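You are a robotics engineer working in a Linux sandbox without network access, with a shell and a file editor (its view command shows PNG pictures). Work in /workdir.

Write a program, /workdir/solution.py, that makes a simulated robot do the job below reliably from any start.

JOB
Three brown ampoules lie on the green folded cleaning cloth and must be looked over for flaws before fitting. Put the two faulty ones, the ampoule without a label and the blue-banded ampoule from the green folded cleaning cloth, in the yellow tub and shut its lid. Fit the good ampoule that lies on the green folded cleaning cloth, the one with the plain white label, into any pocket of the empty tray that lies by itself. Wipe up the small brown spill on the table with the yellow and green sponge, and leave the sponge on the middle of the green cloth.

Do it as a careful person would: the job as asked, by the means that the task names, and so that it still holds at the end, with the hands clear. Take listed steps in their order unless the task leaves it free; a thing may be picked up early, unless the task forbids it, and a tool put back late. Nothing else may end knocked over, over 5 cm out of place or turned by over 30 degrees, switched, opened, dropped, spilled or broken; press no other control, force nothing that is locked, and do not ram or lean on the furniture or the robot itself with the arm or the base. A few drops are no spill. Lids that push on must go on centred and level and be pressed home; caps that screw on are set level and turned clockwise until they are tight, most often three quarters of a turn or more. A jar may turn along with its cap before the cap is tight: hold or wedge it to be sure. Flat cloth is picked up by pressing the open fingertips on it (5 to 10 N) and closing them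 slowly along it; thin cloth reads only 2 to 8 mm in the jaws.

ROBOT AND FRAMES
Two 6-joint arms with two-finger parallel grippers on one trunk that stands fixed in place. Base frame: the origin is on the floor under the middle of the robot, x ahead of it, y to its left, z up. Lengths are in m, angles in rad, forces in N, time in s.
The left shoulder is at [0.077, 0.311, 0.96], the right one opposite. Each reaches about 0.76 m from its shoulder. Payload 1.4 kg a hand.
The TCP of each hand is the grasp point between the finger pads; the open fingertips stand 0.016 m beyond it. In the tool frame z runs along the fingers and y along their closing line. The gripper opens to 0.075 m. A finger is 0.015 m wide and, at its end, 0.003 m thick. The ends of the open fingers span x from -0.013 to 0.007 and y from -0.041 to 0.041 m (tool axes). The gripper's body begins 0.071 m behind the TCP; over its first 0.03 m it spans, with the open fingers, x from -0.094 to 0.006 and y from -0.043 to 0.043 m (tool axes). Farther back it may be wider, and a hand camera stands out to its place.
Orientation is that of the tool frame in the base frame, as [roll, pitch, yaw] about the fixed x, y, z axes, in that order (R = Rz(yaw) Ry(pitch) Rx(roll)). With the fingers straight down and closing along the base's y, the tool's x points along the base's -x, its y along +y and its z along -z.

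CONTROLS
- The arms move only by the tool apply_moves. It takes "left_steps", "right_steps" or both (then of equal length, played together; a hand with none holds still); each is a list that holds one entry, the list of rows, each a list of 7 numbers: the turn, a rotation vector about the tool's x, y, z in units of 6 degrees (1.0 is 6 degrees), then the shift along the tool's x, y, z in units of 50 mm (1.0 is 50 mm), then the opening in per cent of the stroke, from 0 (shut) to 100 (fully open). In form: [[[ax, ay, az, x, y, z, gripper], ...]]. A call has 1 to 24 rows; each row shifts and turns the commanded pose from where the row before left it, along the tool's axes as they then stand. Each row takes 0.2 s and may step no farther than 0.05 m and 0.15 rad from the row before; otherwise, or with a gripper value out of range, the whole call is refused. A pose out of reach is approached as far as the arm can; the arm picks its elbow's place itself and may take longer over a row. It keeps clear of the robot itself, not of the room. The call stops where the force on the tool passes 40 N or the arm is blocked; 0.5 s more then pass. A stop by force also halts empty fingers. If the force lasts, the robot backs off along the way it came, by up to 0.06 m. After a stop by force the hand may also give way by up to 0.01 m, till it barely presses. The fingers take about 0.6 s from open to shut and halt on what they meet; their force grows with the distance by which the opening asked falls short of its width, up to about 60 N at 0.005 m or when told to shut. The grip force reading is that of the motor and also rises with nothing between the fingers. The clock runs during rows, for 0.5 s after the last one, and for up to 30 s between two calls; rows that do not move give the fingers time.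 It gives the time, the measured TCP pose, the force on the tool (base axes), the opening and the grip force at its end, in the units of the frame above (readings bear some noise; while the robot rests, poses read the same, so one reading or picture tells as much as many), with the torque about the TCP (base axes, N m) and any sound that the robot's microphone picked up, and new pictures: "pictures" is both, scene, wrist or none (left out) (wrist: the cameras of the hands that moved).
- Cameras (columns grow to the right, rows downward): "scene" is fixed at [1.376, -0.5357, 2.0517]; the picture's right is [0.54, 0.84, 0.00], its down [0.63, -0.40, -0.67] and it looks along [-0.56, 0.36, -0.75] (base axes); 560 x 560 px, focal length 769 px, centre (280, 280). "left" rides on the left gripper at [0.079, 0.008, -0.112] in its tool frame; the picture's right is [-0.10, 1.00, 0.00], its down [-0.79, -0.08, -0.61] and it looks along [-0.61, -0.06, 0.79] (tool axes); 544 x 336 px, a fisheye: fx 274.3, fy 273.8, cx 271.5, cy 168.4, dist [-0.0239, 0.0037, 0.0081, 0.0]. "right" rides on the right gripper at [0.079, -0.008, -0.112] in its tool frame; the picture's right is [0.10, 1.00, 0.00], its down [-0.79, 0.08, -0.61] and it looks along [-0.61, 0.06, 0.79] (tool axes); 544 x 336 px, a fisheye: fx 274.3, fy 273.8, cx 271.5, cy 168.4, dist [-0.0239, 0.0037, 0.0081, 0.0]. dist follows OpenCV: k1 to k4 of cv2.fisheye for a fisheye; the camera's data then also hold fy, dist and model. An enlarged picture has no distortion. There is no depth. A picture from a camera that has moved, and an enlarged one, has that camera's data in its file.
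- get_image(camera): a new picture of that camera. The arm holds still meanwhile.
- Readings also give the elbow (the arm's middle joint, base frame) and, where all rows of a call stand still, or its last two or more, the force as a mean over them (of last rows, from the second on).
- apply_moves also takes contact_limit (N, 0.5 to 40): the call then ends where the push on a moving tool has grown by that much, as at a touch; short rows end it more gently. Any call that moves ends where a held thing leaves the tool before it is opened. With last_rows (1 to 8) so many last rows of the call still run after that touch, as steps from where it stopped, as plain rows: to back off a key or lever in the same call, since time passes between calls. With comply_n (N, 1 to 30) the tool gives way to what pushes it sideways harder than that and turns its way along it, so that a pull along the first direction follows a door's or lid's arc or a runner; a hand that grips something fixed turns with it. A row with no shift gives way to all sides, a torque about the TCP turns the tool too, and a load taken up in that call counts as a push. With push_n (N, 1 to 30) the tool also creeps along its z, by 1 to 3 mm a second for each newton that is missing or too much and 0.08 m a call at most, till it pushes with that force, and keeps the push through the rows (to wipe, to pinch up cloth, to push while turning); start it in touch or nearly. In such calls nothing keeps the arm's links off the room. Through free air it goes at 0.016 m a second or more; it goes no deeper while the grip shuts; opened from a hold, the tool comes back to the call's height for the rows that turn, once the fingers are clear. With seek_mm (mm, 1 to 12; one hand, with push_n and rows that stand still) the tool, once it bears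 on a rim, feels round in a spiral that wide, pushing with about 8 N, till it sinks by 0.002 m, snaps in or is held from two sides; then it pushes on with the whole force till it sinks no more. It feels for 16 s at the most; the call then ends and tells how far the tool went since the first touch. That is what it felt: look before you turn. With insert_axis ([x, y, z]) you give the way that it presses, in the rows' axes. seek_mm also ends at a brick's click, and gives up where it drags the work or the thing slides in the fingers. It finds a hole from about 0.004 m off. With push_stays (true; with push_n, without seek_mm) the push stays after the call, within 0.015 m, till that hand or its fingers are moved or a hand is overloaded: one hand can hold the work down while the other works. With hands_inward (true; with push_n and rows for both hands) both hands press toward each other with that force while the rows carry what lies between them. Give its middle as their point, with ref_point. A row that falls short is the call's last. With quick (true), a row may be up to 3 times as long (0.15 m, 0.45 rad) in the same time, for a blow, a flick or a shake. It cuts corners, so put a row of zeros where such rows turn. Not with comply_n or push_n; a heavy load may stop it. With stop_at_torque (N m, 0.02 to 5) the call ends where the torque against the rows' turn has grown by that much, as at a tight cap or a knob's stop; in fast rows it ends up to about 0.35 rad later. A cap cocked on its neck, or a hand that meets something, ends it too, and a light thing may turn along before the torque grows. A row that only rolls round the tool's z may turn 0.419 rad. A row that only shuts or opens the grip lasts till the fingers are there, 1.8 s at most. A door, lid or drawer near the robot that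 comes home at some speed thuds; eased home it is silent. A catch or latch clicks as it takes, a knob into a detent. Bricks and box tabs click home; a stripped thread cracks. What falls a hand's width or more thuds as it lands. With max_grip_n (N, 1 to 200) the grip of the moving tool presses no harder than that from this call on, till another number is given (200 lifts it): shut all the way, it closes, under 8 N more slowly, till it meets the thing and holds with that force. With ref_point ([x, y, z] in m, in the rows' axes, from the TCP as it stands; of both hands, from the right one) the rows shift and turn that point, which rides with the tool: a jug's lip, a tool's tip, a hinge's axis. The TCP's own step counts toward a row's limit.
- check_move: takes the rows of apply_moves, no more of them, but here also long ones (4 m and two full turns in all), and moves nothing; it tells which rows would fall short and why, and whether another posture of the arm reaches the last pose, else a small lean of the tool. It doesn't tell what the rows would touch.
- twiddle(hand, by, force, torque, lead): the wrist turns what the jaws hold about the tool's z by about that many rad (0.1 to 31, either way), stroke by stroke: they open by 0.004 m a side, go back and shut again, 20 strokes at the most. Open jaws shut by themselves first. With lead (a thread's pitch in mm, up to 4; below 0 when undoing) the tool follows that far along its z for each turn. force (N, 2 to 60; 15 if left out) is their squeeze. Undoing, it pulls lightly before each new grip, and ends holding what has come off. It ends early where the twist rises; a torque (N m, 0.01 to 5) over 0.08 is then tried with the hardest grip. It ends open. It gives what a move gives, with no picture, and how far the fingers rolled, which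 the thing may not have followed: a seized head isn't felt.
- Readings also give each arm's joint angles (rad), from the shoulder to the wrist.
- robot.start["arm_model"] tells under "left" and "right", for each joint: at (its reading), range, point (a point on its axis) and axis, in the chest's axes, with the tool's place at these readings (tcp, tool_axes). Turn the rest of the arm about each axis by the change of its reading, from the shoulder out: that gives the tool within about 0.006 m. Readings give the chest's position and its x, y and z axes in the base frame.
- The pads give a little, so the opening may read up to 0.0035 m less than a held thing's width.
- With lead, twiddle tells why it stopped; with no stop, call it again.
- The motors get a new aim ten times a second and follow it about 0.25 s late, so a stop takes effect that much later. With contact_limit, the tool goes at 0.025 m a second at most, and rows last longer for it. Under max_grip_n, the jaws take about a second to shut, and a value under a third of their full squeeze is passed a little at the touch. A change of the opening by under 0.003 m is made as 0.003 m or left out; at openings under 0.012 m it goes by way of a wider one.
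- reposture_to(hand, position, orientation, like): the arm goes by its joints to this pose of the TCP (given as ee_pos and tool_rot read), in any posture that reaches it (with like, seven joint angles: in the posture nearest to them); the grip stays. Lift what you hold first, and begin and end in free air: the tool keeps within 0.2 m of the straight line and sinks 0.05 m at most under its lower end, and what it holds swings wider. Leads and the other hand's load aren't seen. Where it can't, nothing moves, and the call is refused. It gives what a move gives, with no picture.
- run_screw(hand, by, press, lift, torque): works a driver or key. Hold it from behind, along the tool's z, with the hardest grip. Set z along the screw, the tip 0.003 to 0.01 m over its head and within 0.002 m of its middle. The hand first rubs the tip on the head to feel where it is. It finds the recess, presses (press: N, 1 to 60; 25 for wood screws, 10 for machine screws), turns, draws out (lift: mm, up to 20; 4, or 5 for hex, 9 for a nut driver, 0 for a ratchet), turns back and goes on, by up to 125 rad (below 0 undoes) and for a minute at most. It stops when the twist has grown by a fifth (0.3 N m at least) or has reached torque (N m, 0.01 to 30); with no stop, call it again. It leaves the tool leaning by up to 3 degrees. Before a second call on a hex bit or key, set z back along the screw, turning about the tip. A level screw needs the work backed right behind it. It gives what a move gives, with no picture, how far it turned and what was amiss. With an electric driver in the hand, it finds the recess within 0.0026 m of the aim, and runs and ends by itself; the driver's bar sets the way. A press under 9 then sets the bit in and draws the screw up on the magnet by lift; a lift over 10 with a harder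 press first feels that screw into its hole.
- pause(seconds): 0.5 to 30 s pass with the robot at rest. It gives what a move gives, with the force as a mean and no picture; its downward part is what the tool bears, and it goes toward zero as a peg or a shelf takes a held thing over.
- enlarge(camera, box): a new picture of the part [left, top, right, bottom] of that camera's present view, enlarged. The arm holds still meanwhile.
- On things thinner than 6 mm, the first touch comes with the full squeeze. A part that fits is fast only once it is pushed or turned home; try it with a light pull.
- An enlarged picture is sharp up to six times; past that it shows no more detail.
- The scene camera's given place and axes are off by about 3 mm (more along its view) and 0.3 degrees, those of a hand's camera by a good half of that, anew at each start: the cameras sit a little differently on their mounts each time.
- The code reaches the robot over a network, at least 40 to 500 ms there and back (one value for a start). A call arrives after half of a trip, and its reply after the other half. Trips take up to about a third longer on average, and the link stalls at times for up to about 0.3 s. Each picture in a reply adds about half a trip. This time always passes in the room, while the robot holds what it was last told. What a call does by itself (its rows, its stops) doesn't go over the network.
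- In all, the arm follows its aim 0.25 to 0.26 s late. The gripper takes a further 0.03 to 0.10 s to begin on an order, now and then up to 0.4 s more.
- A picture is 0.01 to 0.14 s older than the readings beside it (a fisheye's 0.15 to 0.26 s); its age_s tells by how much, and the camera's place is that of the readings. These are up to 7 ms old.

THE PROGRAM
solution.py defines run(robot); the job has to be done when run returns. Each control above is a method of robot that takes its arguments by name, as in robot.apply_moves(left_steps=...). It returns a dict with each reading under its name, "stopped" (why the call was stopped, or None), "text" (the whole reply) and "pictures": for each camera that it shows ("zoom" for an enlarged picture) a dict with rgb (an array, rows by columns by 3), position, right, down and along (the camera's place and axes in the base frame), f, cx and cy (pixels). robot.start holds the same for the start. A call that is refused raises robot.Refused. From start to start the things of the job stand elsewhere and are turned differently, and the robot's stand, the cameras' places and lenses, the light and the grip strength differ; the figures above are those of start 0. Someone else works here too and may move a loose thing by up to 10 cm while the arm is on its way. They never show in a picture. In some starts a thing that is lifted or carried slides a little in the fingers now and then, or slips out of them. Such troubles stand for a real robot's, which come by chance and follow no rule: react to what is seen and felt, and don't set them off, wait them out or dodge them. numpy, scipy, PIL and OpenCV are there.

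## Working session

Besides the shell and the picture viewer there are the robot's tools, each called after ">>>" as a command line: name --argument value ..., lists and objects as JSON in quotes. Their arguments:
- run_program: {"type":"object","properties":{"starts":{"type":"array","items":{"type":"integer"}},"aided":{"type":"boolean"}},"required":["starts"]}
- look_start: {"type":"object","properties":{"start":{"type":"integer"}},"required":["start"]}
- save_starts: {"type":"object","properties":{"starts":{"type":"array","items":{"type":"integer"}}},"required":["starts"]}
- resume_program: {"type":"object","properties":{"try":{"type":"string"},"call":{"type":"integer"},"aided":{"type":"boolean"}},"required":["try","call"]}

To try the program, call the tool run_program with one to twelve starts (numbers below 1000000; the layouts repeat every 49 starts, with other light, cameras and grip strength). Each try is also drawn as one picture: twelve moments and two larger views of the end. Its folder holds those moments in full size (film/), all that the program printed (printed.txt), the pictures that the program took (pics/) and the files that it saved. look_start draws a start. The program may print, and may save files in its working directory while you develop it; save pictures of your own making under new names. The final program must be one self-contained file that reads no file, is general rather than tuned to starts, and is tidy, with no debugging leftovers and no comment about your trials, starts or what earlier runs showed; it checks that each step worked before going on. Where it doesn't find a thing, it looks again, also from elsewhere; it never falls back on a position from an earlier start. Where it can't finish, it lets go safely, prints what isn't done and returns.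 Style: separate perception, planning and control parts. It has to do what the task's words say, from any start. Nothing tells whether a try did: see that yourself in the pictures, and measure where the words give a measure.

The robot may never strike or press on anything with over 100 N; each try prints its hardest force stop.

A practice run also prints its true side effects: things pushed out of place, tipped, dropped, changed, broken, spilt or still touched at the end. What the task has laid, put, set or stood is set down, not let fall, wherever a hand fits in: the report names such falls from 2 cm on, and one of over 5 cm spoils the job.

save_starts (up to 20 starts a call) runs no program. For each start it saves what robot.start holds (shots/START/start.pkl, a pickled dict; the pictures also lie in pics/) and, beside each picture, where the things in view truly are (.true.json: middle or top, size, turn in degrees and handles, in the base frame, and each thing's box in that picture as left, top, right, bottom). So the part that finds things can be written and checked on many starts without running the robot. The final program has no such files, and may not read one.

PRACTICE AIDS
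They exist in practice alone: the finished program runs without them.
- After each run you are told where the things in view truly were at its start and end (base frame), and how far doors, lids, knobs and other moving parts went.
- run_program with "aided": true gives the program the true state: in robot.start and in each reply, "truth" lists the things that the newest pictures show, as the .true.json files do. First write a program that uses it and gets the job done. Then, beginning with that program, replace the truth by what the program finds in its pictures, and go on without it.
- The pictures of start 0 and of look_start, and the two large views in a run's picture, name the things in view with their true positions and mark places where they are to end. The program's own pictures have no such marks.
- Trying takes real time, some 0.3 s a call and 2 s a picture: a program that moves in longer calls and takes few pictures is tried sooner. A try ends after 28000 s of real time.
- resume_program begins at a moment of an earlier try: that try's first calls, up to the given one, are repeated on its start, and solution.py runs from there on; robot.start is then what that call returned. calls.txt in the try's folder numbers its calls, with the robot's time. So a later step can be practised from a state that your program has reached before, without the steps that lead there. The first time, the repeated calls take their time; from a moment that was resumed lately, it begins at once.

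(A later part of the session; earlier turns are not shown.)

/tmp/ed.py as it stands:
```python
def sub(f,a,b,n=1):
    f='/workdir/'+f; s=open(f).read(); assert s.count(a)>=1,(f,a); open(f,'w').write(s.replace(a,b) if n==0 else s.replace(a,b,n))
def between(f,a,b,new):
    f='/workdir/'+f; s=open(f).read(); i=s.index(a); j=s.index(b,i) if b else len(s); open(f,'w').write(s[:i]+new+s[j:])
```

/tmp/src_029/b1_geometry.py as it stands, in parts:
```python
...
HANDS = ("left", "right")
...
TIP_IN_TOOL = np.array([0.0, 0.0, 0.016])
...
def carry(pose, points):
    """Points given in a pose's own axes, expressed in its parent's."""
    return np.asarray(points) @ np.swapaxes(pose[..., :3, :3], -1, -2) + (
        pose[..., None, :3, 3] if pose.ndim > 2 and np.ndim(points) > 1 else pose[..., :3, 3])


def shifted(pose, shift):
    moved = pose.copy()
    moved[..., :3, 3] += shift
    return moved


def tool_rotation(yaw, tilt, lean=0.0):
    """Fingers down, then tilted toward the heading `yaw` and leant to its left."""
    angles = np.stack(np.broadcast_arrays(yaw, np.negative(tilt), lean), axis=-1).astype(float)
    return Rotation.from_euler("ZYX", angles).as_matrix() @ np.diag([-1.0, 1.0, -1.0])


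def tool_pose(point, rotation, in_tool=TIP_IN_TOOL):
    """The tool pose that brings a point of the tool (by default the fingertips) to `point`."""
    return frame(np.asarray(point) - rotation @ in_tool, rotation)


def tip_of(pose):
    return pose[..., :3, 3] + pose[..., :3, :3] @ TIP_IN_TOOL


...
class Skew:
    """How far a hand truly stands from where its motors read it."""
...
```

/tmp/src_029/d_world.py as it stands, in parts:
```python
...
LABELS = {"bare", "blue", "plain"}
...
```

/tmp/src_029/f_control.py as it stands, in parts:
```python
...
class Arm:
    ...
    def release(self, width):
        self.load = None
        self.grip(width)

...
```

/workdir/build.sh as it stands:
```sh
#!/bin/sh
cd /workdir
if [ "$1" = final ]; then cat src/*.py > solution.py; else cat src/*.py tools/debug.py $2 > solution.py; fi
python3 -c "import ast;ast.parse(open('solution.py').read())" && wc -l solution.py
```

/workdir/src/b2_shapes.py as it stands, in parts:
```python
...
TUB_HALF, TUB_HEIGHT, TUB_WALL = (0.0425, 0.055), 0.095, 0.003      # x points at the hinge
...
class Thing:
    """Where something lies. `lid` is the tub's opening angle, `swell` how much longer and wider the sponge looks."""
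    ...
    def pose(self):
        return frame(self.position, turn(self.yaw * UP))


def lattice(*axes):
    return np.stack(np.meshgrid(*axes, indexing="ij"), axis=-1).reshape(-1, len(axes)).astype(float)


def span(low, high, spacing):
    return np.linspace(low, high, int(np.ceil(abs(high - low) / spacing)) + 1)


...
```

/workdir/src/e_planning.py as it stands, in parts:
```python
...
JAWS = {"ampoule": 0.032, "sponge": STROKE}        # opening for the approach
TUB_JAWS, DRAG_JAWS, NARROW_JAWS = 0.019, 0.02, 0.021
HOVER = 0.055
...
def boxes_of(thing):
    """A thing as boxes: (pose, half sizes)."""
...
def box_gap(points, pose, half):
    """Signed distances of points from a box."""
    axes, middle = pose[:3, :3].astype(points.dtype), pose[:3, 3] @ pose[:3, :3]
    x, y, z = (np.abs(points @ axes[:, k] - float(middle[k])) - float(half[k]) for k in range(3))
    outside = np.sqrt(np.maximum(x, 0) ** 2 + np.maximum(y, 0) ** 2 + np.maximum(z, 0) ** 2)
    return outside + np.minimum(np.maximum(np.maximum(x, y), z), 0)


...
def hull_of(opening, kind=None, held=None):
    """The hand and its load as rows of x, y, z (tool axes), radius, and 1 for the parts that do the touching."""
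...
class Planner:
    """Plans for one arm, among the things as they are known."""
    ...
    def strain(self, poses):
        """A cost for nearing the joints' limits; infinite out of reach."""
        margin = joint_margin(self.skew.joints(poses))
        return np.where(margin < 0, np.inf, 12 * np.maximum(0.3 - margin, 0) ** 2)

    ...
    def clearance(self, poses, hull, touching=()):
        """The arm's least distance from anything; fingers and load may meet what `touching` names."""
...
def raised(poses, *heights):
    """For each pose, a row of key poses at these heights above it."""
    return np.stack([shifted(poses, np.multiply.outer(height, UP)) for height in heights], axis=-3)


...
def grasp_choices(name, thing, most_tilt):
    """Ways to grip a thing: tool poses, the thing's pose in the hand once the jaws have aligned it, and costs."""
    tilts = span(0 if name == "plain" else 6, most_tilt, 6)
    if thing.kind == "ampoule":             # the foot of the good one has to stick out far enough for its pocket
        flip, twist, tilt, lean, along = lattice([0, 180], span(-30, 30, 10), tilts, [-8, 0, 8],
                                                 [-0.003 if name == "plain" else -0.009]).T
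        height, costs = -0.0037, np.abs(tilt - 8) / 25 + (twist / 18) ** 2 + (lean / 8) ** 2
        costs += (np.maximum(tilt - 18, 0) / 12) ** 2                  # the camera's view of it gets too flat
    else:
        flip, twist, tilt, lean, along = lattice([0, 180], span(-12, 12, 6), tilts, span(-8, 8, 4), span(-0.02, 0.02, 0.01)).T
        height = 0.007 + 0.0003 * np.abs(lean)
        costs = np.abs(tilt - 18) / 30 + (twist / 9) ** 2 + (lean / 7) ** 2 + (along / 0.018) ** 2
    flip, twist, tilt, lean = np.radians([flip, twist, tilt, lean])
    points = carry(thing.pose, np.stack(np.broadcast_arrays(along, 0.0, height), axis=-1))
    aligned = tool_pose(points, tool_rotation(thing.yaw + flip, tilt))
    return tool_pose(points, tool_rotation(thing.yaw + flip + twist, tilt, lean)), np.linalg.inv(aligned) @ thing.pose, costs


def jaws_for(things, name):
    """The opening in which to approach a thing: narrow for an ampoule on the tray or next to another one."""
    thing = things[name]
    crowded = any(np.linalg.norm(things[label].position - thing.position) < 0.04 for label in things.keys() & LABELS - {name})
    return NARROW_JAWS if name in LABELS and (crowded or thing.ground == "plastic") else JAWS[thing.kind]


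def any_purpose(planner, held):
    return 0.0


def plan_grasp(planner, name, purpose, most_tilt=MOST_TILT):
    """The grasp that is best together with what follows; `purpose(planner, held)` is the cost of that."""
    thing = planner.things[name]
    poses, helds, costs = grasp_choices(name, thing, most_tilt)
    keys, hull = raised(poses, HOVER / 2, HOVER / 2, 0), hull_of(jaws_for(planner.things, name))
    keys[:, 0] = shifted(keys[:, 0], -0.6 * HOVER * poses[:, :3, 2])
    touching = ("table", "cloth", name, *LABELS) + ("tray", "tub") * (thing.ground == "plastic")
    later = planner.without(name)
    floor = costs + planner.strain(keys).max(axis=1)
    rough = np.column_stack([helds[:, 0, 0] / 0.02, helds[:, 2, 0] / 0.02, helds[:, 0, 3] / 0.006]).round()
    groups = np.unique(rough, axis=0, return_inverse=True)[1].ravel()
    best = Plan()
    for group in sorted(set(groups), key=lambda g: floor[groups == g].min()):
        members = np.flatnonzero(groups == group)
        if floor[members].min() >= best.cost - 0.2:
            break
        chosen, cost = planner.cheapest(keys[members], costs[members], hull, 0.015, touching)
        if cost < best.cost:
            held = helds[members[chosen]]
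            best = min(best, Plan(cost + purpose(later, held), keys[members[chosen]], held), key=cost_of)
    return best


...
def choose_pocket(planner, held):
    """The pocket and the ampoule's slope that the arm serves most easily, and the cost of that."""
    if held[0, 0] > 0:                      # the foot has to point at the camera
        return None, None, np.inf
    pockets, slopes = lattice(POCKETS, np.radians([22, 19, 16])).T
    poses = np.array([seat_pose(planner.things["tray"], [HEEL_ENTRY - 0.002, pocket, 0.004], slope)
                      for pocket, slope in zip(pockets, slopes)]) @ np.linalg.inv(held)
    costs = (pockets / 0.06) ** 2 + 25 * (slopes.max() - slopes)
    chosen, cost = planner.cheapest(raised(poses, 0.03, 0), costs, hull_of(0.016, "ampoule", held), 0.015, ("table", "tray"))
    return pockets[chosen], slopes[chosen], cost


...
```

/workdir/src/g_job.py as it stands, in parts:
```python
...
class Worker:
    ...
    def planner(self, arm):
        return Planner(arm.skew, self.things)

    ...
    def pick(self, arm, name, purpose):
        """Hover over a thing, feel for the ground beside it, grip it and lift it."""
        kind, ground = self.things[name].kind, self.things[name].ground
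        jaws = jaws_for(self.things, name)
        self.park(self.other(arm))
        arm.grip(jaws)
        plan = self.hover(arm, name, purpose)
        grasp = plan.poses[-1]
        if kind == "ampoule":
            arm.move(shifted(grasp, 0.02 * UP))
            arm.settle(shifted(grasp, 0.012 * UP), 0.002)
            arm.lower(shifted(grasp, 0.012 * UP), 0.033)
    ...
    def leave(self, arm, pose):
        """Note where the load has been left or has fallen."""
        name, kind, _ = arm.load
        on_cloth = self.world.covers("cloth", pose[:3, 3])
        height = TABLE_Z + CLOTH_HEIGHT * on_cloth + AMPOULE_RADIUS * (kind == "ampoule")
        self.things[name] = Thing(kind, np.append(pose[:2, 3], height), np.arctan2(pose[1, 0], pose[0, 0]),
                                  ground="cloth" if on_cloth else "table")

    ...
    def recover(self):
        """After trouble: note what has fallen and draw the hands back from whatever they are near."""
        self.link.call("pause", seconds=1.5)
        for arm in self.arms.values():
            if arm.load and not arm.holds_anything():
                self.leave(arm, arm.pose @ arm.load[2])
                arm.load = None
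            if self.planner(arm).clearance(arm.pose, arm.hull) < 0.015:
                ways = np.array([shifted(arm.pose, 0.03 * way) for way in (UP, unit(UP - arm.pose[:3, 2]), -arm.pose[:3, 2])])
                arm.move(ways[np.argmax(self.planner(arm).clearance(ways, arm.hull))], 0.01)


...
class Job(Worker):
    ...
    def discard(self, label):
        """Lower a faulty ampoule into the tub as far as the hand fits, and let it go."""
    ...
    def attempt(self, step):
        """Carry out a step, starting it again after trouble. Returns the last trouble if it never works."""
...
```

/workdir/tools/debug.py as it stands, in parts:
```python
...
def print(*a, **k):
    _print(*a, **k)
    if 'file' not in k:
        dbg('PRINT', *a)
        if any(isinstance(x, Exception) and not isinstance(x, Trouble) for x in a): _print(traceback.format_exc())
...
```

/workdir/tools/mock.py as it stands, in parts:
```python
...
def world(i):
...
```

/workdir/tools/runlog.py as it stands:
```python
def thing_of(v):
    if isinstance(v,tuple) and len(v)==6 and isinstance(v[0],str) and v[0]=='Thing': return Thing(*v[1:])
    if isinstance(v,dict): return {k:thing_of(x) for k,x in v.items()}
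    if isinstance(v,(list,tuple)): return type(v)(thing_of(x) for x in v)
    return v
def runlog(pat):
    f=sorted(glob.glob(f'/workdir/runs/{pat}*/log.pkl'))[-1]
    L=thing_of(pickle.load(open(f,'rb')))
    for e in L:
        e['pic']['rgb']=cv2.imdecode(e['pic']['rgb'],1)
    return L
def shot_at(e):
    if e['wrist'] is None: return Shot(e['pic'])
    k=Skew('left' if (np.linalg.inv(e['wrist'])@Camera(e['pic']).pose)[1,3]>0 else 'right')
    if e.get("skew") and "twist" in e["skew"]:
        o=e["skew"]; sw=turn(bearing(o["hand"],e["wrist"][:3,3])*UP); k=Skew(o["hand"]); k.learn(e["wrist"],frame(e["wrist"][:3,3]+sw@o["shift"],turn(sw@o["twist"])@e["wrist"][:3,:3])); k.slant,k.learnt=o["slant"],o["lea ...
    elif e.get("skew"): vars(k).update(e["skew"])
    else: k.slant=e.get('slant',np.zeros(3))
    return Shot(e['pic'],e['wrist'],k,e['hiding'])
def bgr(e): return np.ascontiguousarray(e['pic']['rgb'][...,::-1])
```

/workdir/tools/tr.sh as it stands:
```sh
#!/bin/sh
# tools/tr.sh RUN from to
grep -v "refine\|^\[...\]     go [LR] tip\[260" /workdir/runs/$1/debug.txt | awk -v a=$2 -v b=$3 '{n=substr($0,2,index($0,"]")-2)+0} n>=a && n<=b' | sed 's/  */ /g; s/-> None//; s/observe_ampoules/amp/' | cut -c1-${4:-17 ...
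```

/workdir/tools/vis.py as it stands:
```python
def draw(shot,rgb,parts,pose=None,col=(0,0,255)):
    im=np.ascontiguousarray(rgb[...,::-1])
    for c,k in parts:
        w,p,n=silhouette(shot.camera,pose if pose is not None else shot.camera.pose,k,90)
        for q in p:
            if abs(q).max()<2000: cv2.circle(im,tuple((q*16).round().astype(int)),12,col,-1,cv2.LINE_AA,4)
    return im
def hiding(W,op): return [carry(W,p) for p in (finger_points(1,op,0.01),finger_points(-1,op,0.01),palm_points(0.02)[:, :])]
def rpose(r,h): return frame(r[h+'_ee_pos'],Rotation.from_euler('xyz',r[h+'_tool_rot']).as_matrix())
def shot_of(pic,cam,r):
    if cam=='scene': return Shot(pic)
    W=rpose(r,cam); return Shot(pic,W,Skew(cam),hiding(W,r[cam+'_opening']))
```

```bash
cd /workdir && grep -c "passed its limit" runs/02[5-9]*/debug.txt runs/03*/debug.txt | grep -v ":0"; cat /tmp/spstat.py | head -30; python3 /tmp/spstat.py 032; python3 /tmp/spstat.py 033; for r in runs/03[0-3]*; do echo -n "$r "; awk '/> wipe/{w=1} /> rest_sponge/{w=0} w && /lower/ && /0.036/' $r/debug.txt | sed 's/  */ /g' | cut -c1-120 | head -1; done
```

```text
runs/033_start1003/debug.txt:2
import re,sys,glob
for d in sorted(sum((glob.glob(f'runs/{p}*') for p in sys.argv[1:]),[])):
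    try: L=open(d+'/debug.txt').read().split('\n')
    except: continue
    i=next((k for k,l in enumerate(L) if '> wipe' in l),None)
    if i is None: continue
    out=[]
    for l in L[i:]:
        if 'lower' in l:
            m=re.search(r'lower (\w) tip\[(.*?)\] t(\d+) (\S+) -> (\w+) tip\[(.*?)\] t\d+ F\[(.*?)\]',l)
            if m: out.append(f"{m[1]}{'W' if m[4]=='0.036' else 'L' if m[4]=='0.033' else 'P'}t{m[3]} {m[2].split(', ')[2]}>{m[6].split(', ')[2]} F{float(m[7].split(',')[2]):.0f}")
        elif re.search(r'grip \w 0 9',l):
            m=re.search(r'9 ->\s+None (\S+) tip\[(.*?)\]',l); out.append(f"g{float(m[1])*1000:.0f}@{m[2].split(', ')[2]}")
        elif 'opening' in l:
            out.append('o'+'/'.join(f"{float(x)*1000:.0f}" for x in re.findall(r'0\.\d+',l)))
        elif 'drag_sponge' in l: out.append('DRAG')
        elif 'trouble' in l: out.append('!'+l.split('trouble:')[1][:22])
        elif 'spill_left' in l and '-> (0,' not in l: out.append('LEFT')
    print(d[5:].replace('start',''),' '.join(out)[:230])
032_544777 DRAG RPt45 764>751 F5 RPt36 732>720 F3 g48@727 RWt36 740>718 F9 RLt36 758>756 F2
032_594400 RPt30 731>717 F6 g48@726 o21/45 RWt30 739>717 F14 RLt30 757>746 F5
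032_700058 DRAG RPt45 764>756 F2 RPt36 732>720 F5 g48@725 RWt36 740>718 F10 RLt36 758>749 F2
032_712345 RPt36 731>722 F20 g46@732 RWt36 739>724 F11 o21/40 o21/37 RLt36 757>760 F5
032_723451 RPt30 731>721 F7 g47@728 RWt30 739>720 F10 RLt30 757>751 F3
032_734512 RPt30 731>724 F8 g49@730 o21/46 RWt30 739>724 F15 RLt30 757>755 F3
033_1001 RPt36 731>718 F10 g47@721 o32/75 ! the sponge slipped fr ! the sponge was not fo ! the sponge was not fo ! the sponge was not fo ! the sponge was not fo ! the sponge was not fo ! the sponge was not fo ! the sponge was not fo ! the
033_1002 RPt24 731>721 F8 g50@727 o21/48 o21/74 ! the sponge slipped fr RPt24 731>721 F11 g50@725 RWt24 739>721 F19 o21/46 RLt24 757>745 F5
033_1003 RPt24 731>720 F6 g49@724 o21/75 ! the sponge slipped fr RPt30 731>720 F12 g52@723 o21/49 RWt30 739>718 F25 o21/30 LEFT RWt30 739>718 F16 ! the right arm was sto RWt30 739>718 F15 RLt30 757>750 F5
033_1004 RPt36 731>725 F3 g51@732 o0/75 ! the sponge slipped fr o0/29 RWt36 739>738 F9 RLt36 757>766 F8
033_1005 RPt37 733>726 F4 g44@735 o21/41 o21/75 ! the sponge slipped fr RPt36 731>724 F9 g42@738 o21/39 RWt36 739>732 F8 RLt46 762>771 F1
033_1006 RPt36 731>722 F9 g50@727 o21/75 ! the sponge slipped fr o21/28 RWt36 739>732 F14 RLt36 757>767 F8
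runs/030_start594400 runs/031_start544777 runs/032_start544777 [204] lower R tip[452, -268, 740] t36 0.036 -> True tip[456, -268, 718] t37 F[-4.5, 0.9, 8.6]
runs/032_start594400 [197] lower R tip[359, -257, 739] t30 0.036 -> True tip[363, -258, 717] t31 F[-7.2, -1.9, 14.1]
runs/032_start700058 [200] lower R tip[448, -256, 740] t36 0.036 -> True tip[452, -255, 718] t37 F[-2.7, -0.6, 9.5]
runs/032_start712345 [201] lower R tip[386, -199, 739] t36 0.036 -> True tip[391, -197, 724] t37 F[-5.8, -1.1, 11.3]
runs/032_start723451 [207] lower R tip[396, -262, 739] t30 0.036 -> True tip[400, -262, 720] t31 F[-4.2, 0.9, 10.3]
runs/032_start734512 [193] lower R tip[400, -274, 739] t30 0.036 -> True tip[401, -272, 724] t30 F[-9.3, -1.0, 15.3]
runs/033_start1001 runs/033_start1002 [294] lower R tip[395, -309, 739] t24 0.036 -> True tip[393, -309, 721] t24 F[-6.3, 0.5, 19.2]
runs/033_start1003 [285] lower R tip[278, -192, 739] t30 0.036 -> True tip[280, -191, 718] t31 F[-8.1, -5.4, 25.4]
runs/033_start1004 [241] lower R tip[460, -303, 739] t36 0.036 -> True tip[462, -304, 738] t37 F[-5.2, 0.9, 9.1]
runs/033_start1005 [281] lower R tip[424, -210, 739] t36 0.036 -> True tip[428, -207, 732] t37 F[-2.2, -0.8, 7.5]
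runs/033_start1006 [569] lower R tip[389, -192, 739] t36 0.036 -> True tip[393, -188, 732] t37 F[-7.4, -2.5, 13.8]
```

```bash
cd /workdir && cp -r src /tmp/src_before_034 && python3 - <<'EOF'
exec(open('/tmp/ed.py').read())
between('src/e_planning.py','def jaws_for(things, name):','def any_purpose','''def approach_for(things, name):
    """The opening in which to approach a thing, and a shift of the hand away from what lies right beside it."""
    thing = things[name]
    if thing.kind != "ampoule":
        return JAWS[thing.kind], np.zeros(3)
    fingertips = carry(thing.pose, lattice([-0.006], [0.012, -0.012], [-0.003]))
    boxes = [box for other in things.keys() - {name, thing.ground} for box in boxes_of(things[other])]
    room = np.min([box_gap(fingertips, *box) for box in boxes], axis=0)
    aside = np.clip(np.minimum(room, 0.005) @ [1, -1], -0.005, 0.005) * (thing.ground == "table")
    return NARROW_JAWS if room.min() < 0.022 else JAWS["ampoule"], aside * thing.pose[:3, 1]


''')
sub('src/e_planning.py','''    keys, hull = raised(poses, HOVER / 2, HOVER / 2, 0), hull_of(jaws_for(planner.things, name))
''','''    jaws, aside = approach_for(planner.things, name)
    keys, hull = raised(shifted(poses, aside), HOVER / 2, HOVER / 2, 0), hull_of(jaws)
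''')
sub('src/e_planning.py','''    touching = ("table", "cloth", name, *LABELS) + ("tray", "tub") * (thing.ground == "plastic")
''','''    touching = ("table", "cloth", name, *LABELS) + ("tray",) * (name in LABELS) + ("tub",) * (thing.ground == "plastic")
''')
sub('src/g_job.py','jaws = jaws_for(self.things, name)','jaws, _ = approach_for(self.things, name)')
sub('src/g_job.py','''                self.leave(arm, arm.pose @ arm.load[2])
                arm.load = None
''','''                self.leave(arm, arm.pose @ arm.load[2])
                arm.release(NARROW_JAWS)                # a sponge may still hang by a corner
''')
EOF
grep -n "jaws_for" -r src tools | head; cat /tmp/ed.py; sed -n '/def approach_for/,/def plan_drag/p' src/e_planning.py; cat tools/mkresume.py; grep -n "SLIP plain" runs/033_start100[12]/debug.txt; grep -n "SLIP" runs/033_start1006/debug.txt; grep "PRINT" runs/033_start1002/debug.txt | cut -c1-120
```

```text
def sub(f,a,b,n=1):
    f='/workdir/'+f; s=open(f).read(); assert s.count(a)>=1,(f,a); open(f,'w').write(s.replace(a,b) if n==0 else s.replace(a,b,n))
def between(f,a,b,new):
    f='/workdir/'+f; s=open(f).read(); i=s.index(a); j=s.index(b,i) if b else len(s); open(f,'w').write(s[:i]+new+s[j:])
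def approach_for(things, name):
    """The opening in which to approach a thing, and a shift of the hand away from what lies right beside it."""
    thing = things[name]
    if thing.kind != "ampoule":
        return JAWS[thing.kind], np.zeros(3)
    fingertips = carry(thing.pose, lattice([-0.006], [0.012, -0.012], [-0.003]))
    boxes = [box for other in things.keys() - {name, thing.ground} for box in boxes_of(things[other])]
    room = np.min([box_gap(fingertips, *box) for box in boxes], axis=0)
    aside = np.clip(np.minimum(room, 0.005) @ [1, -1], -0.005, 0.005) * (thing.ground == "table")
    return NARROW_JAWS if room.min() < 0.022 else JAWS["ampoule"], aside * thing.pose[:3, 1]


def any_purpose(planner, held):
    return 0.0


def plan_grasp(planner, name, purpose, most_tilt=MOST_TILT):
    """The grasp that is best together with what follows; `purpose(planner, held)` is the cost of that."""
    thing = planner.things[name]
    poses, helds, costs = grasp_choices(name, thing, most_tilt)
    jaws, aside = approach_for(planner.things, name)
    keys, hull = raised(shifted(poses, aside), HOVER / 2, HOVER / 2, 0), hull_of(jaws)
    keys[:, 0] = shifted(keys[:, 0], -0.6 * HOVER * poses[:, :3, 2])
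    touching = ("table", "cloth", name, *LABELS) + ("tray",) * (name in LABELS) + ("tub",) * (thing.ground == "plastic")
    later = planner.without(name)
    floor = costs + planner.strain(keys).max(axis=1)
    rough = np.column_stack([helds[:, 0, 0] / 0.02, helds[:, 2, 0] / 0.02, helds[:, 0, 3] / 0.006]).round()
    groups = np.unique(rough, axis=0, return_inverse=True)[1].ravel()
    best = Plan()
    for group in sorted(set(groups), key=lambda g: floor[groups == g].min()):
        members = np.flatnonzero(groups == group)
        if floor[members].min() >= best.cost - 0.2:
            break
        chosen, cost = planner.cheapest(keys[members], costs[members], hull, 0.015, touching)
        if cost < best.cost:
            held = helds[members[chosen]]
            best = min(best, Plan(cost + purpose(later, held), keys[members[chosen]], held), key=cost_of)
    return best


def plan_drag(planner):
"""mkresume.py RUN CALL BODYFILE -> /tmp/x.py with the job's state at that call"""
exec(open('/workdir/tools/lib.py').read())
import base64
run_, call, body = sys.argv[1], int(sys.argv[2]), open(sys.argv[3]).read()
log=runlog(run_); skews={}; things={}
for e in log:
    if e['call']>call: break
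    if e.get('skew'): skews[e['skew']['hand']]=e['skew']
    for n,a in e.get('uses',[]):
        if n in('sight','observe_ampoules'): things=dict(a[0])
    for _,(fit,sh,sl) in e.get('fits',[])[-1:]:
        for t,q in zip(fit,sh):
            if t.kind=='sponge' and q[0]>0.4 and e['wrist'] is not None: things['sponge']=t
        if e.get('skew'): skews[e['skew']['hand']]={**e['skew'],'slant':sl}
state=dict(skews=skews,things={k:(t.kind,t.position,t.yaw,t.lid,t.ground) for k,t in things.items()})
print({k:(v[1].round(3),round(np.degrees(v[2]))) for k,v in state['things'].items()})
open('/tmp/x.py','w').write(f'''
import base64
SAVED = pickle.loads(base64.b64decode({base64.b64encode(pickle.dumps(state))!r}))
def T(name='sponge'):
    t = [t for t in STATE['truth'] or [] if t['name'] == name]
    return t and {{k: t[0][k] for k in ('centre', 'top_z', 'corners') if k in t[0]}}
def run(robot):
    start = dict(robot.pause(seconds=0.5)); start['pictures'] = {{h: robot.get_image(camera=h)['pictures'][h] for h in HANDS}}
    class R:
        def __getattr__(self, k): return start if k == 'start' else getattr(robot, k)
    job = Job(R())
    job.things.update({{k: Thing(*v) for k, v in SAVED['things'].items()}})
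    for h, a in job.arms.items(): vars(a.skew).update(SAVED['skews'][h]); a.aim_known = False
    try: MAIN(job)
    finally:
        def plain(v):
            if isinstance(v, Thing): return ('Thing', v.kind, v.position, v.yaw, v.lid, v.ground)
            if isinstance(v, dict): return {{k: plain(x) for k, x in v.items()}}
            if isinstance(v, (list, tuple)): return type(v)(plain(x) for x in v)
            return v
        pickle.dump(plain(LOG), open('log.pkl', 'wb'))
'''+body)
runs/033_start1001/debug.txt:190:[157] PRINT SLIP plain tip[448, 54, 772] t11
runs/033_start1002/debug.txt:187:[146] PRINT SLIP plain tip[399, 22, 788] t13
98:[ 75] PRINT SLIP blue tip[484, 115, 810] t25
689:[467] PRINT SLIP plain tip[340, 18, 757] t28
773:[561] PRINT SLIP sponge tip[384, -193, 742] t35
[  0] PRINT {np.str_('blue'): 2, 'plain': 8, 'sponge': 8}
[ 20] PRINT done: find the things
[ 48] PRINT done: put the ampoule without a label in the tub
[ 67] PRINT SLIP blue tip[425, 133, 760] t6
[ 68] PRINT   trouble: the ampoule slipped from the fingers
[ 96] PRINT done: put the blue-banded ampoule in the tub
[120] PRINT done: shut the tub's lid
[146] PRINT SLIP plain tip[399, 22, 788] t13
[147] PRINT   trouble: the ampoule slipped from the fingers
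[176] PRINT   trouble: no grasp on the ampoule is within reach
[192] PRINT   trouble: no grasp on the ampoule is within reach
[208] PRINT   trouble: no grasp on the ampoule is within reach
[224] PRINT   trouble: no grasp on the ampoule is within reach
[224] PRINT NOT DONE: fit the good ampoule into the tray (no grasp on the ampoule is within reach)
[251] PRINT SLIP sponge tip[450, -296, 771] t24
[252] PRINT   trouble: the sponge slipped from the fingers
[301] PRINT done: wipe up the spill
[319] PRINT done: leave the sponge on the middle of the cloth
[320] PRINT done: clear the hands
```

```bash
cd /workdir && cat > /tmp/body.py <<'EOF'
def MAIN(job):
    job.world.put_away |= {'bare', 'blue'}
    for n in ('bare', 'blue'): job.things.pop(n, None)
    job.things['tub'] = replace(job.things['tub'], lid=0.0)
    arm = min(job.arms.values(), key=lambda a: a.pose[2, 3])
    job.things['plain'] = Thing('ampoule', np.append(tip_of(arm.pose)[:2], 0.725), 0.0, ground='table')
    arm.release(NARROW_JAWS)
    job.recover()
    print('result', job.attempt(job.fit_good_ampoule))
EOF
python3 tools/mkresume.py 033_start1001 158 /tmp/body.py && ./build.sh dev /tmp/x.py; sed -n 156,160p runs/033_start1001/calls.txt
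```

```text
{'cloth': (array([0.493, 0.162, 0.72 ]), 0), 'tub': (array([ 0.631, -0.055,  0.72 ]), -178), 'tray': (array([ 0.442, -0.038,  0.72 ]), 0), 'sponge': (array([ 0.607, -0.184,  0.72 ]), 28), 'spill': (array([ 0.435, -0.21 ,  0.72 ]), 0), 'plain': (array([0.498, 0.107, 0.745]), -1)}
2079 solution.py
156 271.8 s apply_moves
157 274.1 s apply_moves
158 275.9 s apply_moves
159 278.3 s pause
160 280.1 s apply_moves
```

>>> resume_program --try "033_start1001" --call 158

```text
start 1001: the program ran to its end; ended at 343 s after 56 calls; force stops 0; side effects: sponge was laid on the spill, not wiped over it; picture: runs/034_start1001/film.png
truly, at the start (base frame, m): unlabelled ampoule middle [0.496, 0.22, 0.745], turned -90.0 degrees; yellow reject tub top [0.623, -0.045, 0.723], turned 92.0 degrees; blue-banded ampoule middle [0.496, 0.17, 0.745], turned -90.0 degrees; reject tub lid middle [0.553, -0.047, 0.856], turned to 120.2 degrees (shut 0.0, open 125.0); ampoule middle [0.496, 0.115, 0.745], turned -90.0 degrees; empty ampoule tray top [0.44, -0.03, 0.721], turned -90.0 degrees; sponge middle [0.604, -0.175, 0.736]; folded cleaning cloth middle [0.49, 0.17, 0.73], turned -90.0 degrees; empty ampoule tray middle [0.44, -0.03, 0.723], turned -90.0 degrees; long carton flap middle [0.646, 0.628, 0.874], turned to 128.0 degrees (shut 0.0, open 170.0); yellow reject tub middle [0.624, -0.045, 0.767], turned 92.0 degrees; short carton flap middle [0.514, 0.791, 0.824], turned to 3.9 degrees (shut 0.0, open 170.0)
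truly, at the end (base frame, m): yellow reject tub top [0.624, -0.045, 0.723], turned 92.0 degrees; reject tub lid middle [0.627, -0.045, 0.817], turned to -0.0 degrees (shut 0.0, open 125.0); ampoule middle [0.44, -0.036, 0.726], turned 90.0 degrees; empty ampoule tray top [0.44, -0.03, 0.721], turned -90.0 degrees; sponge middle [0.604, -0.175, 0.736]; folded cleaning cloth middle [0.491, 0.169, 0.73], turned -92.0 degrees; empty ampoule tray middle [0.44, -0.03, 0.723], turned -90.0 degrees; yellow reject tub middle [0.625, -0.045, 0.767], turned 92.0 degrees; carton side panel middle [0.753, -0.073, 0.721], turned to 86.0 degrees (shut 86.0, open 0.0); carton front panel middle [0.778, -0.071, 0.722], turned to 86.0 degrees (shut 86.0, open 0.0); carton end flap middle [0.789, 0.013, 0.721], turned to 90.0 degrees (shut 0.0, open 92.0); carton end flap middle [0.801, -0.153, 0.721], turned to 90.0 degrees (shut 0.0, open 92.0); carton side panel middle [0.819, -0.068, 0.721], turned to 86.0 degrees (shut 86.0, open 0.0); empty ampoule tray middle [0.785, 0.14, 0.744], turned -93.0 degrees; empty ampoule tray middle [0.785, 0.14, 0.737], turned -93.0 degrees; empty ampoule tray middle [0.785, 0.14, 0.73], turned -93.0 degrees
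truly, parts that move: reject tub lid turns from 0 (shut) to 125 (open) degrees: 120.2 at the start, -0 to 120.2 on the way, -0 at the end; long carton flap turns from 0 (shut) to 170 (open) degrees: 128 at the start, 128 to 128 on the way, 128 at the end; short carton flap turns from 0 (shut) to 170 (open) degrees: 3.9 at the start, 3.9 to 3.9 on the way, 3.9 at the end; carton side panel turns from 86 (shut) to 0 (open) degrees: 86 at the start, 86 to 86 on the way, 86 at the end; carton front panel turns from 86 (shut) to 0 (open) degrees: 86 at the start, 86 to 86 on the way, 86 at the end; carton end flap turns from 0 (shut) to 92 (open) degrees: 90 at the start, 90 to 90 on the way, 90 at the end; carton side panel turns from 86 (shut) to 0 (open) degrees: 86 at the start, 86 to 86 on the way, 86 at the end; carton side panel turns from 86 (shut) to 0 (open) degrees: 1.2 at the start, 1.2 to 1.2 on the way, 1.2 at the end
result None
```

```bash
cd /workdir && python3 tools/mkresume.py 033_start1002 147 /tmp/body.py && ./build.sh dev /tmp/x.py
```

```text
{'cloth': (array([0.432, 0.124, 0.72 ]), 0), 'tub': (array([ 0.535, -0.134,  0.72 ]), -13), 'tray': (array([ 0.385, -0.073,  0.72 ]), 0), 'sponge': (array([ 0.534, -0.289,  0.72 ]), 10), 'spill': (array([ 0.383, -0.24 ,  0.72 ]), 0), 'plain': (array([0.437, 0.073, 0.745]), 1)}
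2079 solution.py
```

>>> resume_program --try "033_start1002" --call 147

```text
start 1002: the program ran to its end; ended at 330 s after 59 calls; force stops 0; side effects: sponge was laid on the spill, not wiped over it; picture: runs/035_start1002/film.png
truly, at the start (base frame, m): unlabelled ampoule middle [0.446, 0.17, 0.745], turned -90.0 degrees; yellow reject tub top [0.536, -0.139, 0.723], turned -103.0 degrees; blue-banded ampoule middle [0.446, 0.12, 0.745], turned -90.0 degrees; reject tub lid middle [0.604, -0.155, 0.856], turned to 120.2 degrees (shut 0.0, open 125.0); ampoule middle [0.446, 0.065, 0.745], turned -90.0 degrees; empty ampoule tray top [0.39, -0.08, 0.721], turned -90.0 degrees; sponge middle [0.538, -0.294, 0.736]; folded cleaning cloth middle [0.44, 0.12, 0.73], turned -90.0 degrees; empty ampoule tray middle [0.39, -0.08, 0.723], turned -90.0 degrees; yellow reject tub middle [0.535, -0.139, 0.767], turned -103.0 degrees; long carton flap middle [0.596, 0.578, 0.874], turned to 128.0 degrees (shut 0.0, open 170.0); short carton flap middle [0.464, 0.741, 0.824], turned to 3.9 degrees (shut 0.0, open 170.0)
truly, at the end (base frame, m): reject tub lid middle [0.532, -0.138, 0.817], turned to -0.0 degrees (shut 0.0, open 125.0); ampoule middle [0.389, -0.089, 0.726], turned -92.0 degrees; empty ampoule tray top [0.389, -0.083, 0.721], turned -92.0 degrees; sponge middle [0.538, -0.294, 0.736]; folded cleaning cloth middle [0.44, 0.115, 0.73], turned -90.0 degrees; empty ampoule tray middle [0.389, -0.083, 0.723], turned -92.0 degrees; yellow reject tub middle [0.534, -0.138, 0.767], turned -103.0 degrees; carton side panel middle [0.703, -0.123, 0.721], turned to 86.0 degrees (shut 86.0, open 0.0); carton front panel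 middle [0.728, -0.121, 0.722], turned to 86.0 degrees (shut 86.0, open 0.0); carton end flap middle [0.739, -0.037, 0.721], turned to 90.0 degrees (shut 0.0, open 92.0); flat medicine carton middle [0.745, -0.12, 0.72], turned -86.0 degrees; carton end flap middle [0.751, -0.203, 0.721], turned to 90.0 degrees (shut 0.0, open 92.0); carton side panel middle [0.769, -0.118, 0.721], turned to 86.0 degrees (shut 86.0, open 0.0); empty ampoule tray middle [0.735, 0.09, 0.744], turned -93.0 degrees; empty ampoule tray middle [0.735, 0.09, 0.737], turned -93.0 degrees; empty ampoule tray middle [0.735, 0.09, 0.73], turned -93.0 degrees
truly, parts that move: reject tub lid turns from 0 (shut) to 125 (open) degrees: 120.2 at the start, -0 to 120.2 on the way, -0 at the end; long carton flap turns from 0 (shut) to 170 (open) degrees: 128 at the start, 128 to 128 on the way, 128 at the end; short carton flap turns from 0 (shut) to 170 (open) degrees: 3.9 at the start, 3.9 to 3.9 on the way, 3.9 at the end; carton side panel turns from 86 (shut) to 0 (open) degrees: 1.2 at the start, 1.2 to 86 on the way, 86 at the end; carton front panel turns from 86 (shut) to 0 (open) degrees: 86 at the start, 86 to 86 on the way, 86 at the end; carton end flap turns from 0 (shut) to 92 (open) degrees: 90 at the start, 90 to 90 on the way, 90 at the end; carton side panel turns from 86 (shut) to 0 (open) degrees: 86 at the start, 86 to 86 on the way, 86 at the end; carton end flap turns from 0 (shut) to 92 (open) degrees: 0 at the start, 0 to 0 on the way, 0 at the end
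result None
```

```bash
cd /workdir && tools/tr.sh 033_start1006 75 130 200 | grep -v "go [LR]" | head -30; grep PRINT runs/033_start1006/debug.txt | cut -c1-110
```

```text
[ 75] opening (0.021, 0.075)
[ 75] PRINT SLIP blue tip[484, 115, 810] t25
[ 76] PRINT trouble: the ampoule slipped from the fingers
[ 76] > recover 
[ 77] > discard blue
[ 77] > find_ampoule blue
[ 80] sight #18 -> {spill[337, -159, 720] y0, tub[587, -87, 720] y-14 lid118, tray[340, 12, 720] y-0} 
[ 81] amp #19 blue -> False {ampoule[399, 165, 745] y-0}
[ 84] sight #20 -> {cloth[395, 210, 720] y0} 
[ 85] amp #21 blue -> True {ampoule[399, 164, 745] y-1, ampoule[542, -19, 725] y22}
[ 85] > find_ampoule blue
[ 89] sight #22 -> {tub[585, -93, 720] y-16 lid119, sponge[596, -236, 720] y-3} 
[ 90] amp #23 blue -> False {ampoule[399, 164, 745] y-1}
[ 93] sight #24 -> {tub[585, -95, 720] y-15 lid119, tray[339, 4, 720] y-1} 
[ 94] amp #25 blue -> True {ampoule[399, 164, 745] y-1, ampoule[540, -34, 725] y19}
[ 94] > find_ampoule blue
[ 97] sight #26 -> {tub[584, -92, 720] y-15 lid120, sponge[595, -235, 720] y-3} 
[ 98] amp #27 blue -> False {ampoule[399, 164, 745] y-1}
[101] sight #28 -> {tub[585, -95, 720] y-15 lid119, tray[339, 4, 720] y-1} 
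[102] amp #29 blue -> False {ampoule[399, 164, 745] y-1}
[102] > inspect L cloth
[106] sight #30 -> {cloth[395, 214, 720] y0, tray[345, 16, 720] y-0} 
[109] sight #31 -> {cloth[392, 216, 720] y0, tray[345, 16, 720] y-0} 
[110] amp #32 blue -> False {ampoule[398, 163, 745] y-1}
[114] sight #33 -> {tub[590, -97, 720] y-15 lid119} 
[115] amp #34 blue -> False {ampoule[398, 163, 745] y-1}
[118] sight #35 -> {tub[584, -95, 720] y-15 lid118, tray[338, 5, 720] y-0, sponge[596, -242, 720] y-4} 
[119] amp #36 blue -> False {ampoule[398, 163, 745] y-1}
[123] sight #37 -> {} 
[124] amp #38 blue -> True {ampoule[398, 163, 745] y-1, ampoule[545, -19, 725] y21}
[  0] PRINT {np.str_('blue'): 13, 'plain': 15, 'sponge': 18}
[ 25] PRINT done: find the things
[ 55] PRINT done: put the ampoule without a label in the tub
[ 75] PRINT SLIP blue tip[484, 115, 810] t25
[ 76] PRINT   trouble: the ampoule slipped from the fingers
[124] PRINT   trouble: no arm can take it there
[232] PRINT   trouble: no arm can take it there
[345] PRINT   trouble: no arm can take it there
[443] PRINT   trouble: no arm can take it there
[443] PRINT NOT DONE: put the blue-banded ampoule in the tub (no arm can take it there)
[443] PRINT NOT DONE: shut the tub's lid (an earlier step is not done)
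[467] PRINT SLIP plain tip[340, 18, 757] t28
[468] PRINT   trouble: the ampoule slipped from the fingers
[532] PRINT done: fit the good ampoule into the tray
[561] PRINT SLIP sponge tip[384, -193, 742] t35
[562] PRINT   trouble: the sponge slipped from the fingers
[576] PRINT done: wipe up the spill
[591] PRINT done: leave the sponge on the middle of the cloth
[592] PRINT done: clear the hands
```

```bash
cd /workdir && cat src/b2_shapes.py | head -60; cat > /tmp/t.py <<'EOF'
exec(open('/workdir/tools/lib.py').read())
import time
log=runlog('033_start1006')
for e in log[:26]:
    for n,a in e.get('uses',[]):
        if n in('sight','observe_ampoules'): things=dict(a[0])
things['blue']=Thing('ampoule',np.array([.541,-.027,.725]),np.radians(20),ground='table')
print(carry(np.linalg.inv(things['tub'].pose),things['blue'].position),TUB_HALF)
for hand in HANDS:
    P=Planner(Skew(hand),things); th=things['blue']
    flip,twist,tilt,lean,along=lattice([0,180],span(-40,40,10),span(-12,48,6),span(-32,32,8),[-0.009,-0.016]).T
    f,tw,ti,le=np.radians([flip,twist,tilt,lean])
    pts=carry(th.pose,np.stack(np.broadcast_arrays(along,0.0,-0.0037),axis=-1))
    poses=tool_pose(pts,tool_rotation(th.yaw+f+tw,ti,le)); keys=raised(poses,HOVER/2,HOVER/2,0); keys[:,0]=shifted(keys[:,0],-0.6*HOVER*poses[:,:3,2])
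    ok=np.isfinite(P.strain(keys).max(axis=1)); print(hand,ok.sum())
    g=P.clearance(keys[ok],hull_of(NARROW_JAWS),("table","cloth","blue")).min(axis=1)
    rows=np.column_stack([flip,twist,tilt,lean,along*1000])[ok]
    for l in (8,16,24,32):
        m=np.abs(rows[:,3])<=l; i=np.argsort(-g[m])[:2]; print(l,rows[m][i].tolist(),g[m][i])
EOF
python3 /tmp/t.py
```

```text
# =============================================================================
# Shapes of the gripper and of the things (own axes, z = 0 where a thing rests)
# =============================================================================

TABLE_Z = 0.72
CLOTH_HALF, CLOTH_HEIGHT = (0.081, 0.082), 0.020
SPONGE_HALF, SPONGE_HEIGHT = (0.045, 0.030), 0.032
TRAY_HALF, TRAY_HEIGHT, TRAY_SKIRT = (0.030, 0.071), 0.007, 0.002      # x runs along the pockets, foot end first
POCKETS = (np.arange(10) - 4.5) * 0.013
SEATED_HEIGHT = 0.006
TUB_HALF, TUB_HEIGHT, TUB_WALL = (0.0425, 0.055), 0.095, 0.003      # x points at the hinge
HINGE = np.array([0.045, 0.0, TUB_HEIGHT])
LID_LENGTH, LID_HALF_WIDTH, LID_THICKNESS, TAB_LENGTH, TAB_HALF_WIDTH = 0.088, 0.056, 0.004, 0.100, 0.015
AMPOULE_RADIUS = 0.0052                               # x runs from foot to tip; profiles are (x, radius)
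AMPOULE_FOOT = np.array([[-25, 3.6], [-23.9, 4.95], [-20.2, 4.95]]) / 1000
AMPOULE_BODY = np.array([[-25, 3.6], [-23.9, 5.0], [0.0, 5.1], [2.3, 4.1], [4.7, 2.5]]) / 1000
AMPOULE_HEAD = np.array([[6.2, 2.4], [9.8, 3.1], [23.8, 1.9], [25, 0.9]]) / 1000
FINGER_SECTIONS = np.array([[16, -6, 2.5], [0, -20, 5.0], [-8, -28, 6.5], [-35, -54, 19], [-42, -66, 22.5],
                            [-52, -96, 27], [-64, -96, 27]]) / 1000      # (z, back edge x, thickness)
FINGER_FRONT = 0.006
HOUSING_IN_TOOL, HOUSING_RADIUS = np.array([0.085, 0.0, -0.12]), 0.027      # of the hand's camera


@dataclass(frozen=True)
class Thing:
    """Where something lies. `lid` is the tub's opening angle, `swell` how much longer and wider the sponge looks."""
    kind: str
    position: np.ndarray
    yaw: float = 0.0
    lid: float = 0.0
    ground: str = "table"
    swell: tuple = (0.0, 0.0)

    @property
    def pose(self):
        return frame(self.position, turn(self.yaw * UP))


def lattice(*axes):
    return np.stack(np.meshgrid(*axes, indexing="ij"), axis=-1).reshape(-1, len(axes)).astype(float)


def span(low, high, spacing):
    return np.linspace(low, high, int(np.ceil(abs(high - low) / spacing)) + 1)


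def sheet_of(half, z, spacing, inset=0.0):
    """Points that fill a level rectangle."""
    return lattice(*(span(inset - h, h - inset, spacing) for h in half), [z])


def rim_of(half, z, spacing, outset=0.0):
    """Points along the border of a level rectangle."""
    points = sheet_of(half, z, spacing, -outset)
    return points[np.any(np.abs(points[:, :2]) > np.add(half, outset - 1e-6), axis=1)]


def block(half, low, high, bevel=0.0):
[-0.0593  0.0548  0.005 ] (0.0425, 0.055)
left 882
8 [[180.0, 10.0, -12.0, 8.0, -16.0], [0.0, -40.0, 36.0, -8.0, -16.0]] [0.0094 0.0078]
16 [[180.0, 10.0, -12.0, 16.0, -16.0], [180.0, 20.0, -12.0, 16.0, -16.0]] [0.0176 0.0144]
24 [[180.0, 10.0, -6.0, 24.0, -16.0], [180.0, 10.0, -12.0, 16.0, -16.0]] [0.0178 0.0176]
32 [[0.0, 20.0, 24.0, -32.0, -16.0], [0.0, 30.0, 24.0, -32.0, -16.0]] [0.0195 0.0189]
right 927
8 [[0.0, -40.0, 36.0, -8.0, -16.0], [0.0, -30.0, 36.0, -8.0, -16.0]] [0.0078 0.0074]
16 [[0.0, 40.0, 36.0, -16.0, -16.0], [0.0, -20.0, 36.0, -16.0, -16.0]] [0.0083 0.0082]
24 [[0.0, 40.0, 30.0, -24.0, -16.0], [0.0, 30.0, 30.0, -24.0, -16.0]] [0.0171 0.0168]
32 [[0.0, 20.0, 24.0, -32.0, -16.0], [0.0, 30.0, 24.0, -32.0, -16.0]] [0.0195 0.0189]
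```

```bash
cd /workdir && python3 - <<'EOF'
exec(open('/tmp/ed.py').read())
between('src/e_planning.py','''    if thing.kind == "ampoule":             # the foot''','''    else:
        flip, twist, tilt, lean, along = lattice([0, 180], span(-12''','''    if thing.kind == "ampoule":
        leans, alongs = [-8, 0, 8], [-0.003 if name == "plain" else -0.009]
        if thing.ground == "table":         # one that has fallen may lie in a corner
            leans, alongs = leans + [-16, 16], alongs + [-0.016]
        flip, twist, tilt, lean, along = lattice([0, 180], span(-30, 30, 10), tilts, leans, alongs).T
        height, costs = -0.0037, np.abs(tilt - 8) / 25 + (twist / 18) ** 2 + (lean / 8) ** 2 + 2 * (along != alongs[0])
        costs += (np.maximum(tilt - 18, 0) / 12) ** 2                  # the camera's view of it gets too flat
''')
sub('src/e_planning.py','''    if held[0, 0] > 0:                      # the foot has to point at the camera
        return None, None, np.inf
''','''    if held[0, 0] > 0 or (held[:3, 3] - TIP_IN_TOOL) @ held[:3, 0] > 0.012:
        return None, None, np.inf           # the foot has to stick out of the fingers, toward the camera
''')
EOF
grep -n "TIP_IN_TOOL" src/b1_geometry.py | head -3; grep -h "sight_heel" runs/03[23]*/debug.txt | sed 's/.*held/held/' | sort | awk 'NR%12==1' | head -12
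cat > /tmp/body2.py <<'EOF'
def MAIN(job):
    job.world.put_away |= {'bare'}
    job.things.pop('bare', None)
    arm = min(job.arms.values(), key=lambda a: a.pose[2, 3])
    job.things['blue'] = Thing('ampoule', np.append(tip_of(arm.pose)[:2], 0.725), 0.0, ground='table')
    arm.release(NARROW_JAWS)
    job.recover()
    print('result', job.attempt(lambda: job.discard('blue')))
EOF
python3 tools/mkresume.py 033_start1006 76 /tmp/body2.py && ./build.sh dev /tmp/x.py
```

```text
11:TIP_IN_TOOL = np.array([0.0, 0.0, 0.016])
66:def tool_pose(point, rotation, in_tool=TIP_IN_TOOL):
72:    return pose[..., :3, 3] + pose[..., :3, :3] @ TIP_IN_TOOL
held [-0.2, -1.2, 12.9] -7
held [-1.5, 0.2, 14.4] -2
held [-3.4, -0.0, 12.6] -6
held [-5.1, -0.8, 12.7] -7
held [0.7, -0.4, 13.2] -6
{'cloth': (array([0.392, 0.216, 0.72 ]), 0), 'tub': (array([ 0.585, -0.085,  0.72 ]), -15), 'tray': (array([0.346, 0.017, 0.72 ]), 0), 'spill': (array([ 0.341, -0.159,  0.72 ]), 0), 'sponge': (array([ 0.597, -0.242,  0.72 ]), -1), 'plain': (array([0.399, 0.165, 0.745]), 0), 'blue': (array([0.399, 0.22 , 0.745]), 0)}
2080 solution.py
```

>>> resume_program --try "033_start1006" --call 76

```text
start 1006: the program ran to its end; ended at 205 s after 50 calls; force stops 0; side effects: sponge was laid on the spill, not wiped over it; picture: runs/036_start1006/film.png
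truly, at the start (base frame, m): unlabelled ampoule middle [0.396, 0.27, 0.745], turned -90.0 degrees; blue-banded ampoule middle [0.396, 0.22, 0.745], turned -90.0 degrees; reject tub lid middle [0.651, -0.094, 0.856], turned to 120.2 degrees (shut 0.0, open 125.0); ampoule middle [0.396, 0.165, 0.745], turned -90.0 degrees; empty ampoule tray top [0.34, 0.02, 0.721], turned -90.0 degrees; sponge middle [0.597, -0.219, 0.736]; folded cleaning cloth middle [0.39, 0.22, 0.73], turned -90.0 degrees; empty ampoule tray middle [0.34, 0.02, 0.723], turned -90.0 degrees; yellow reject tub middle [0.582, -0.076, 0.767], turned -104.0 degrees; carton end flap middle [0.605, -0.318, 0.729], turned to 0.0 degrees (shut 0.0, open 92.0); carton side panel middle [0.555, -0.382, 0.73], turned to 1.2 degrees (shut 86.0, open 0.0)
truly, at the end (base frame, m): unlabelled ampoule middle [0.56, -0.107, 0.728], turned -32.0 degrees; yellow reject tub top [0.591, -0.099, 0.723], turned -98.0 degrees; blue-banded ampoule middle [0.622, -0.086, 0.728], turned 178.0 degrees; reject tub lid middle [0.66, -0.109, 0.855], turned to 120.8 degrees (shut 0.0, open 125.0); ampoule middle [0.396, 0.163, 0.745], turned -90.0 degrees; empty ampoule tray top [0.34, 0.02, 0.721], turned -90.0 degrees; sponge middle [0.597, -0.219, 0.736]; folded cleaning cloth middle [0.39, 0.217, 0.73], turned -90.0 degrees; yellow reject tub middle [0.59, -0.099, 0.767], turned -98.0 degrees; carton side panel middle [0.653, -0.023, 0.721], turned to 86.0 degrees (shut 86.0, open 0.0); carton front panel middle [0.678, -0.021, 0.722], turned to 86.0 degrees (shut 86.0, open 0.0); carton side panel middle [0.657, -0.235, 0.73], turned to 1.2 degrees (shut 86.0, open 0.0); carton front panel middle [0.69, -0.235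, 0.738], turned to 1.2 degrees (shut 86.0, open 0.0); carton side panel middle [0.719, -0.018, 0.721], turned to 86.0 degrees (shut 86.0, open 0.0); filled medicine carton middle [0.69, -0.235, 0.72], turned -90.0 degrees; carton end flap middle [0.689, 0.063, 0.721], turned to 90.0 degrees (shut 0.0, open 92.0)
truly, parts that move: reject tub lid turns from 0 (shut) to 125 (open) degrees: 120.2 at the start, 120.2 to 120.8 on the way, 120.8 at the end; carton end flap turns from 0 (shut) to 92 (open) degrees: 0 at the start, 0 to 90 on the way, 90 at the end; carton side panel turns from 86 (shut) to 0 (open) degrees: 1.2 at the start, 1.2 to 86 on the way, 1.2 at the end; long carton flap turns from 0 (shut) to 170 (open) degrees: 128 at the start, 128 to 128 on the way, 128 at the end; short carton flap turns from 0 (shut) to 170 (open) degrees: 3.9 at the start, 3.9 to 3.9 on the way, 3.9 at the end; carton front panel turns from 86 (shut) to 0 (open) degrees: 1.2 at the start, 1.2 to 86 on the way, 86 at the end; carton side panel turns from 86 (shut) to 0 (open) degrees: 1.2 at the start, 1.2 to 1.2 on the way, 1.2 at the end; carton end flap turns from 0 (shut) to 92 (open) degrees: 0 at the start, 0 to 0 on the way, 0 at the end
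result None
```

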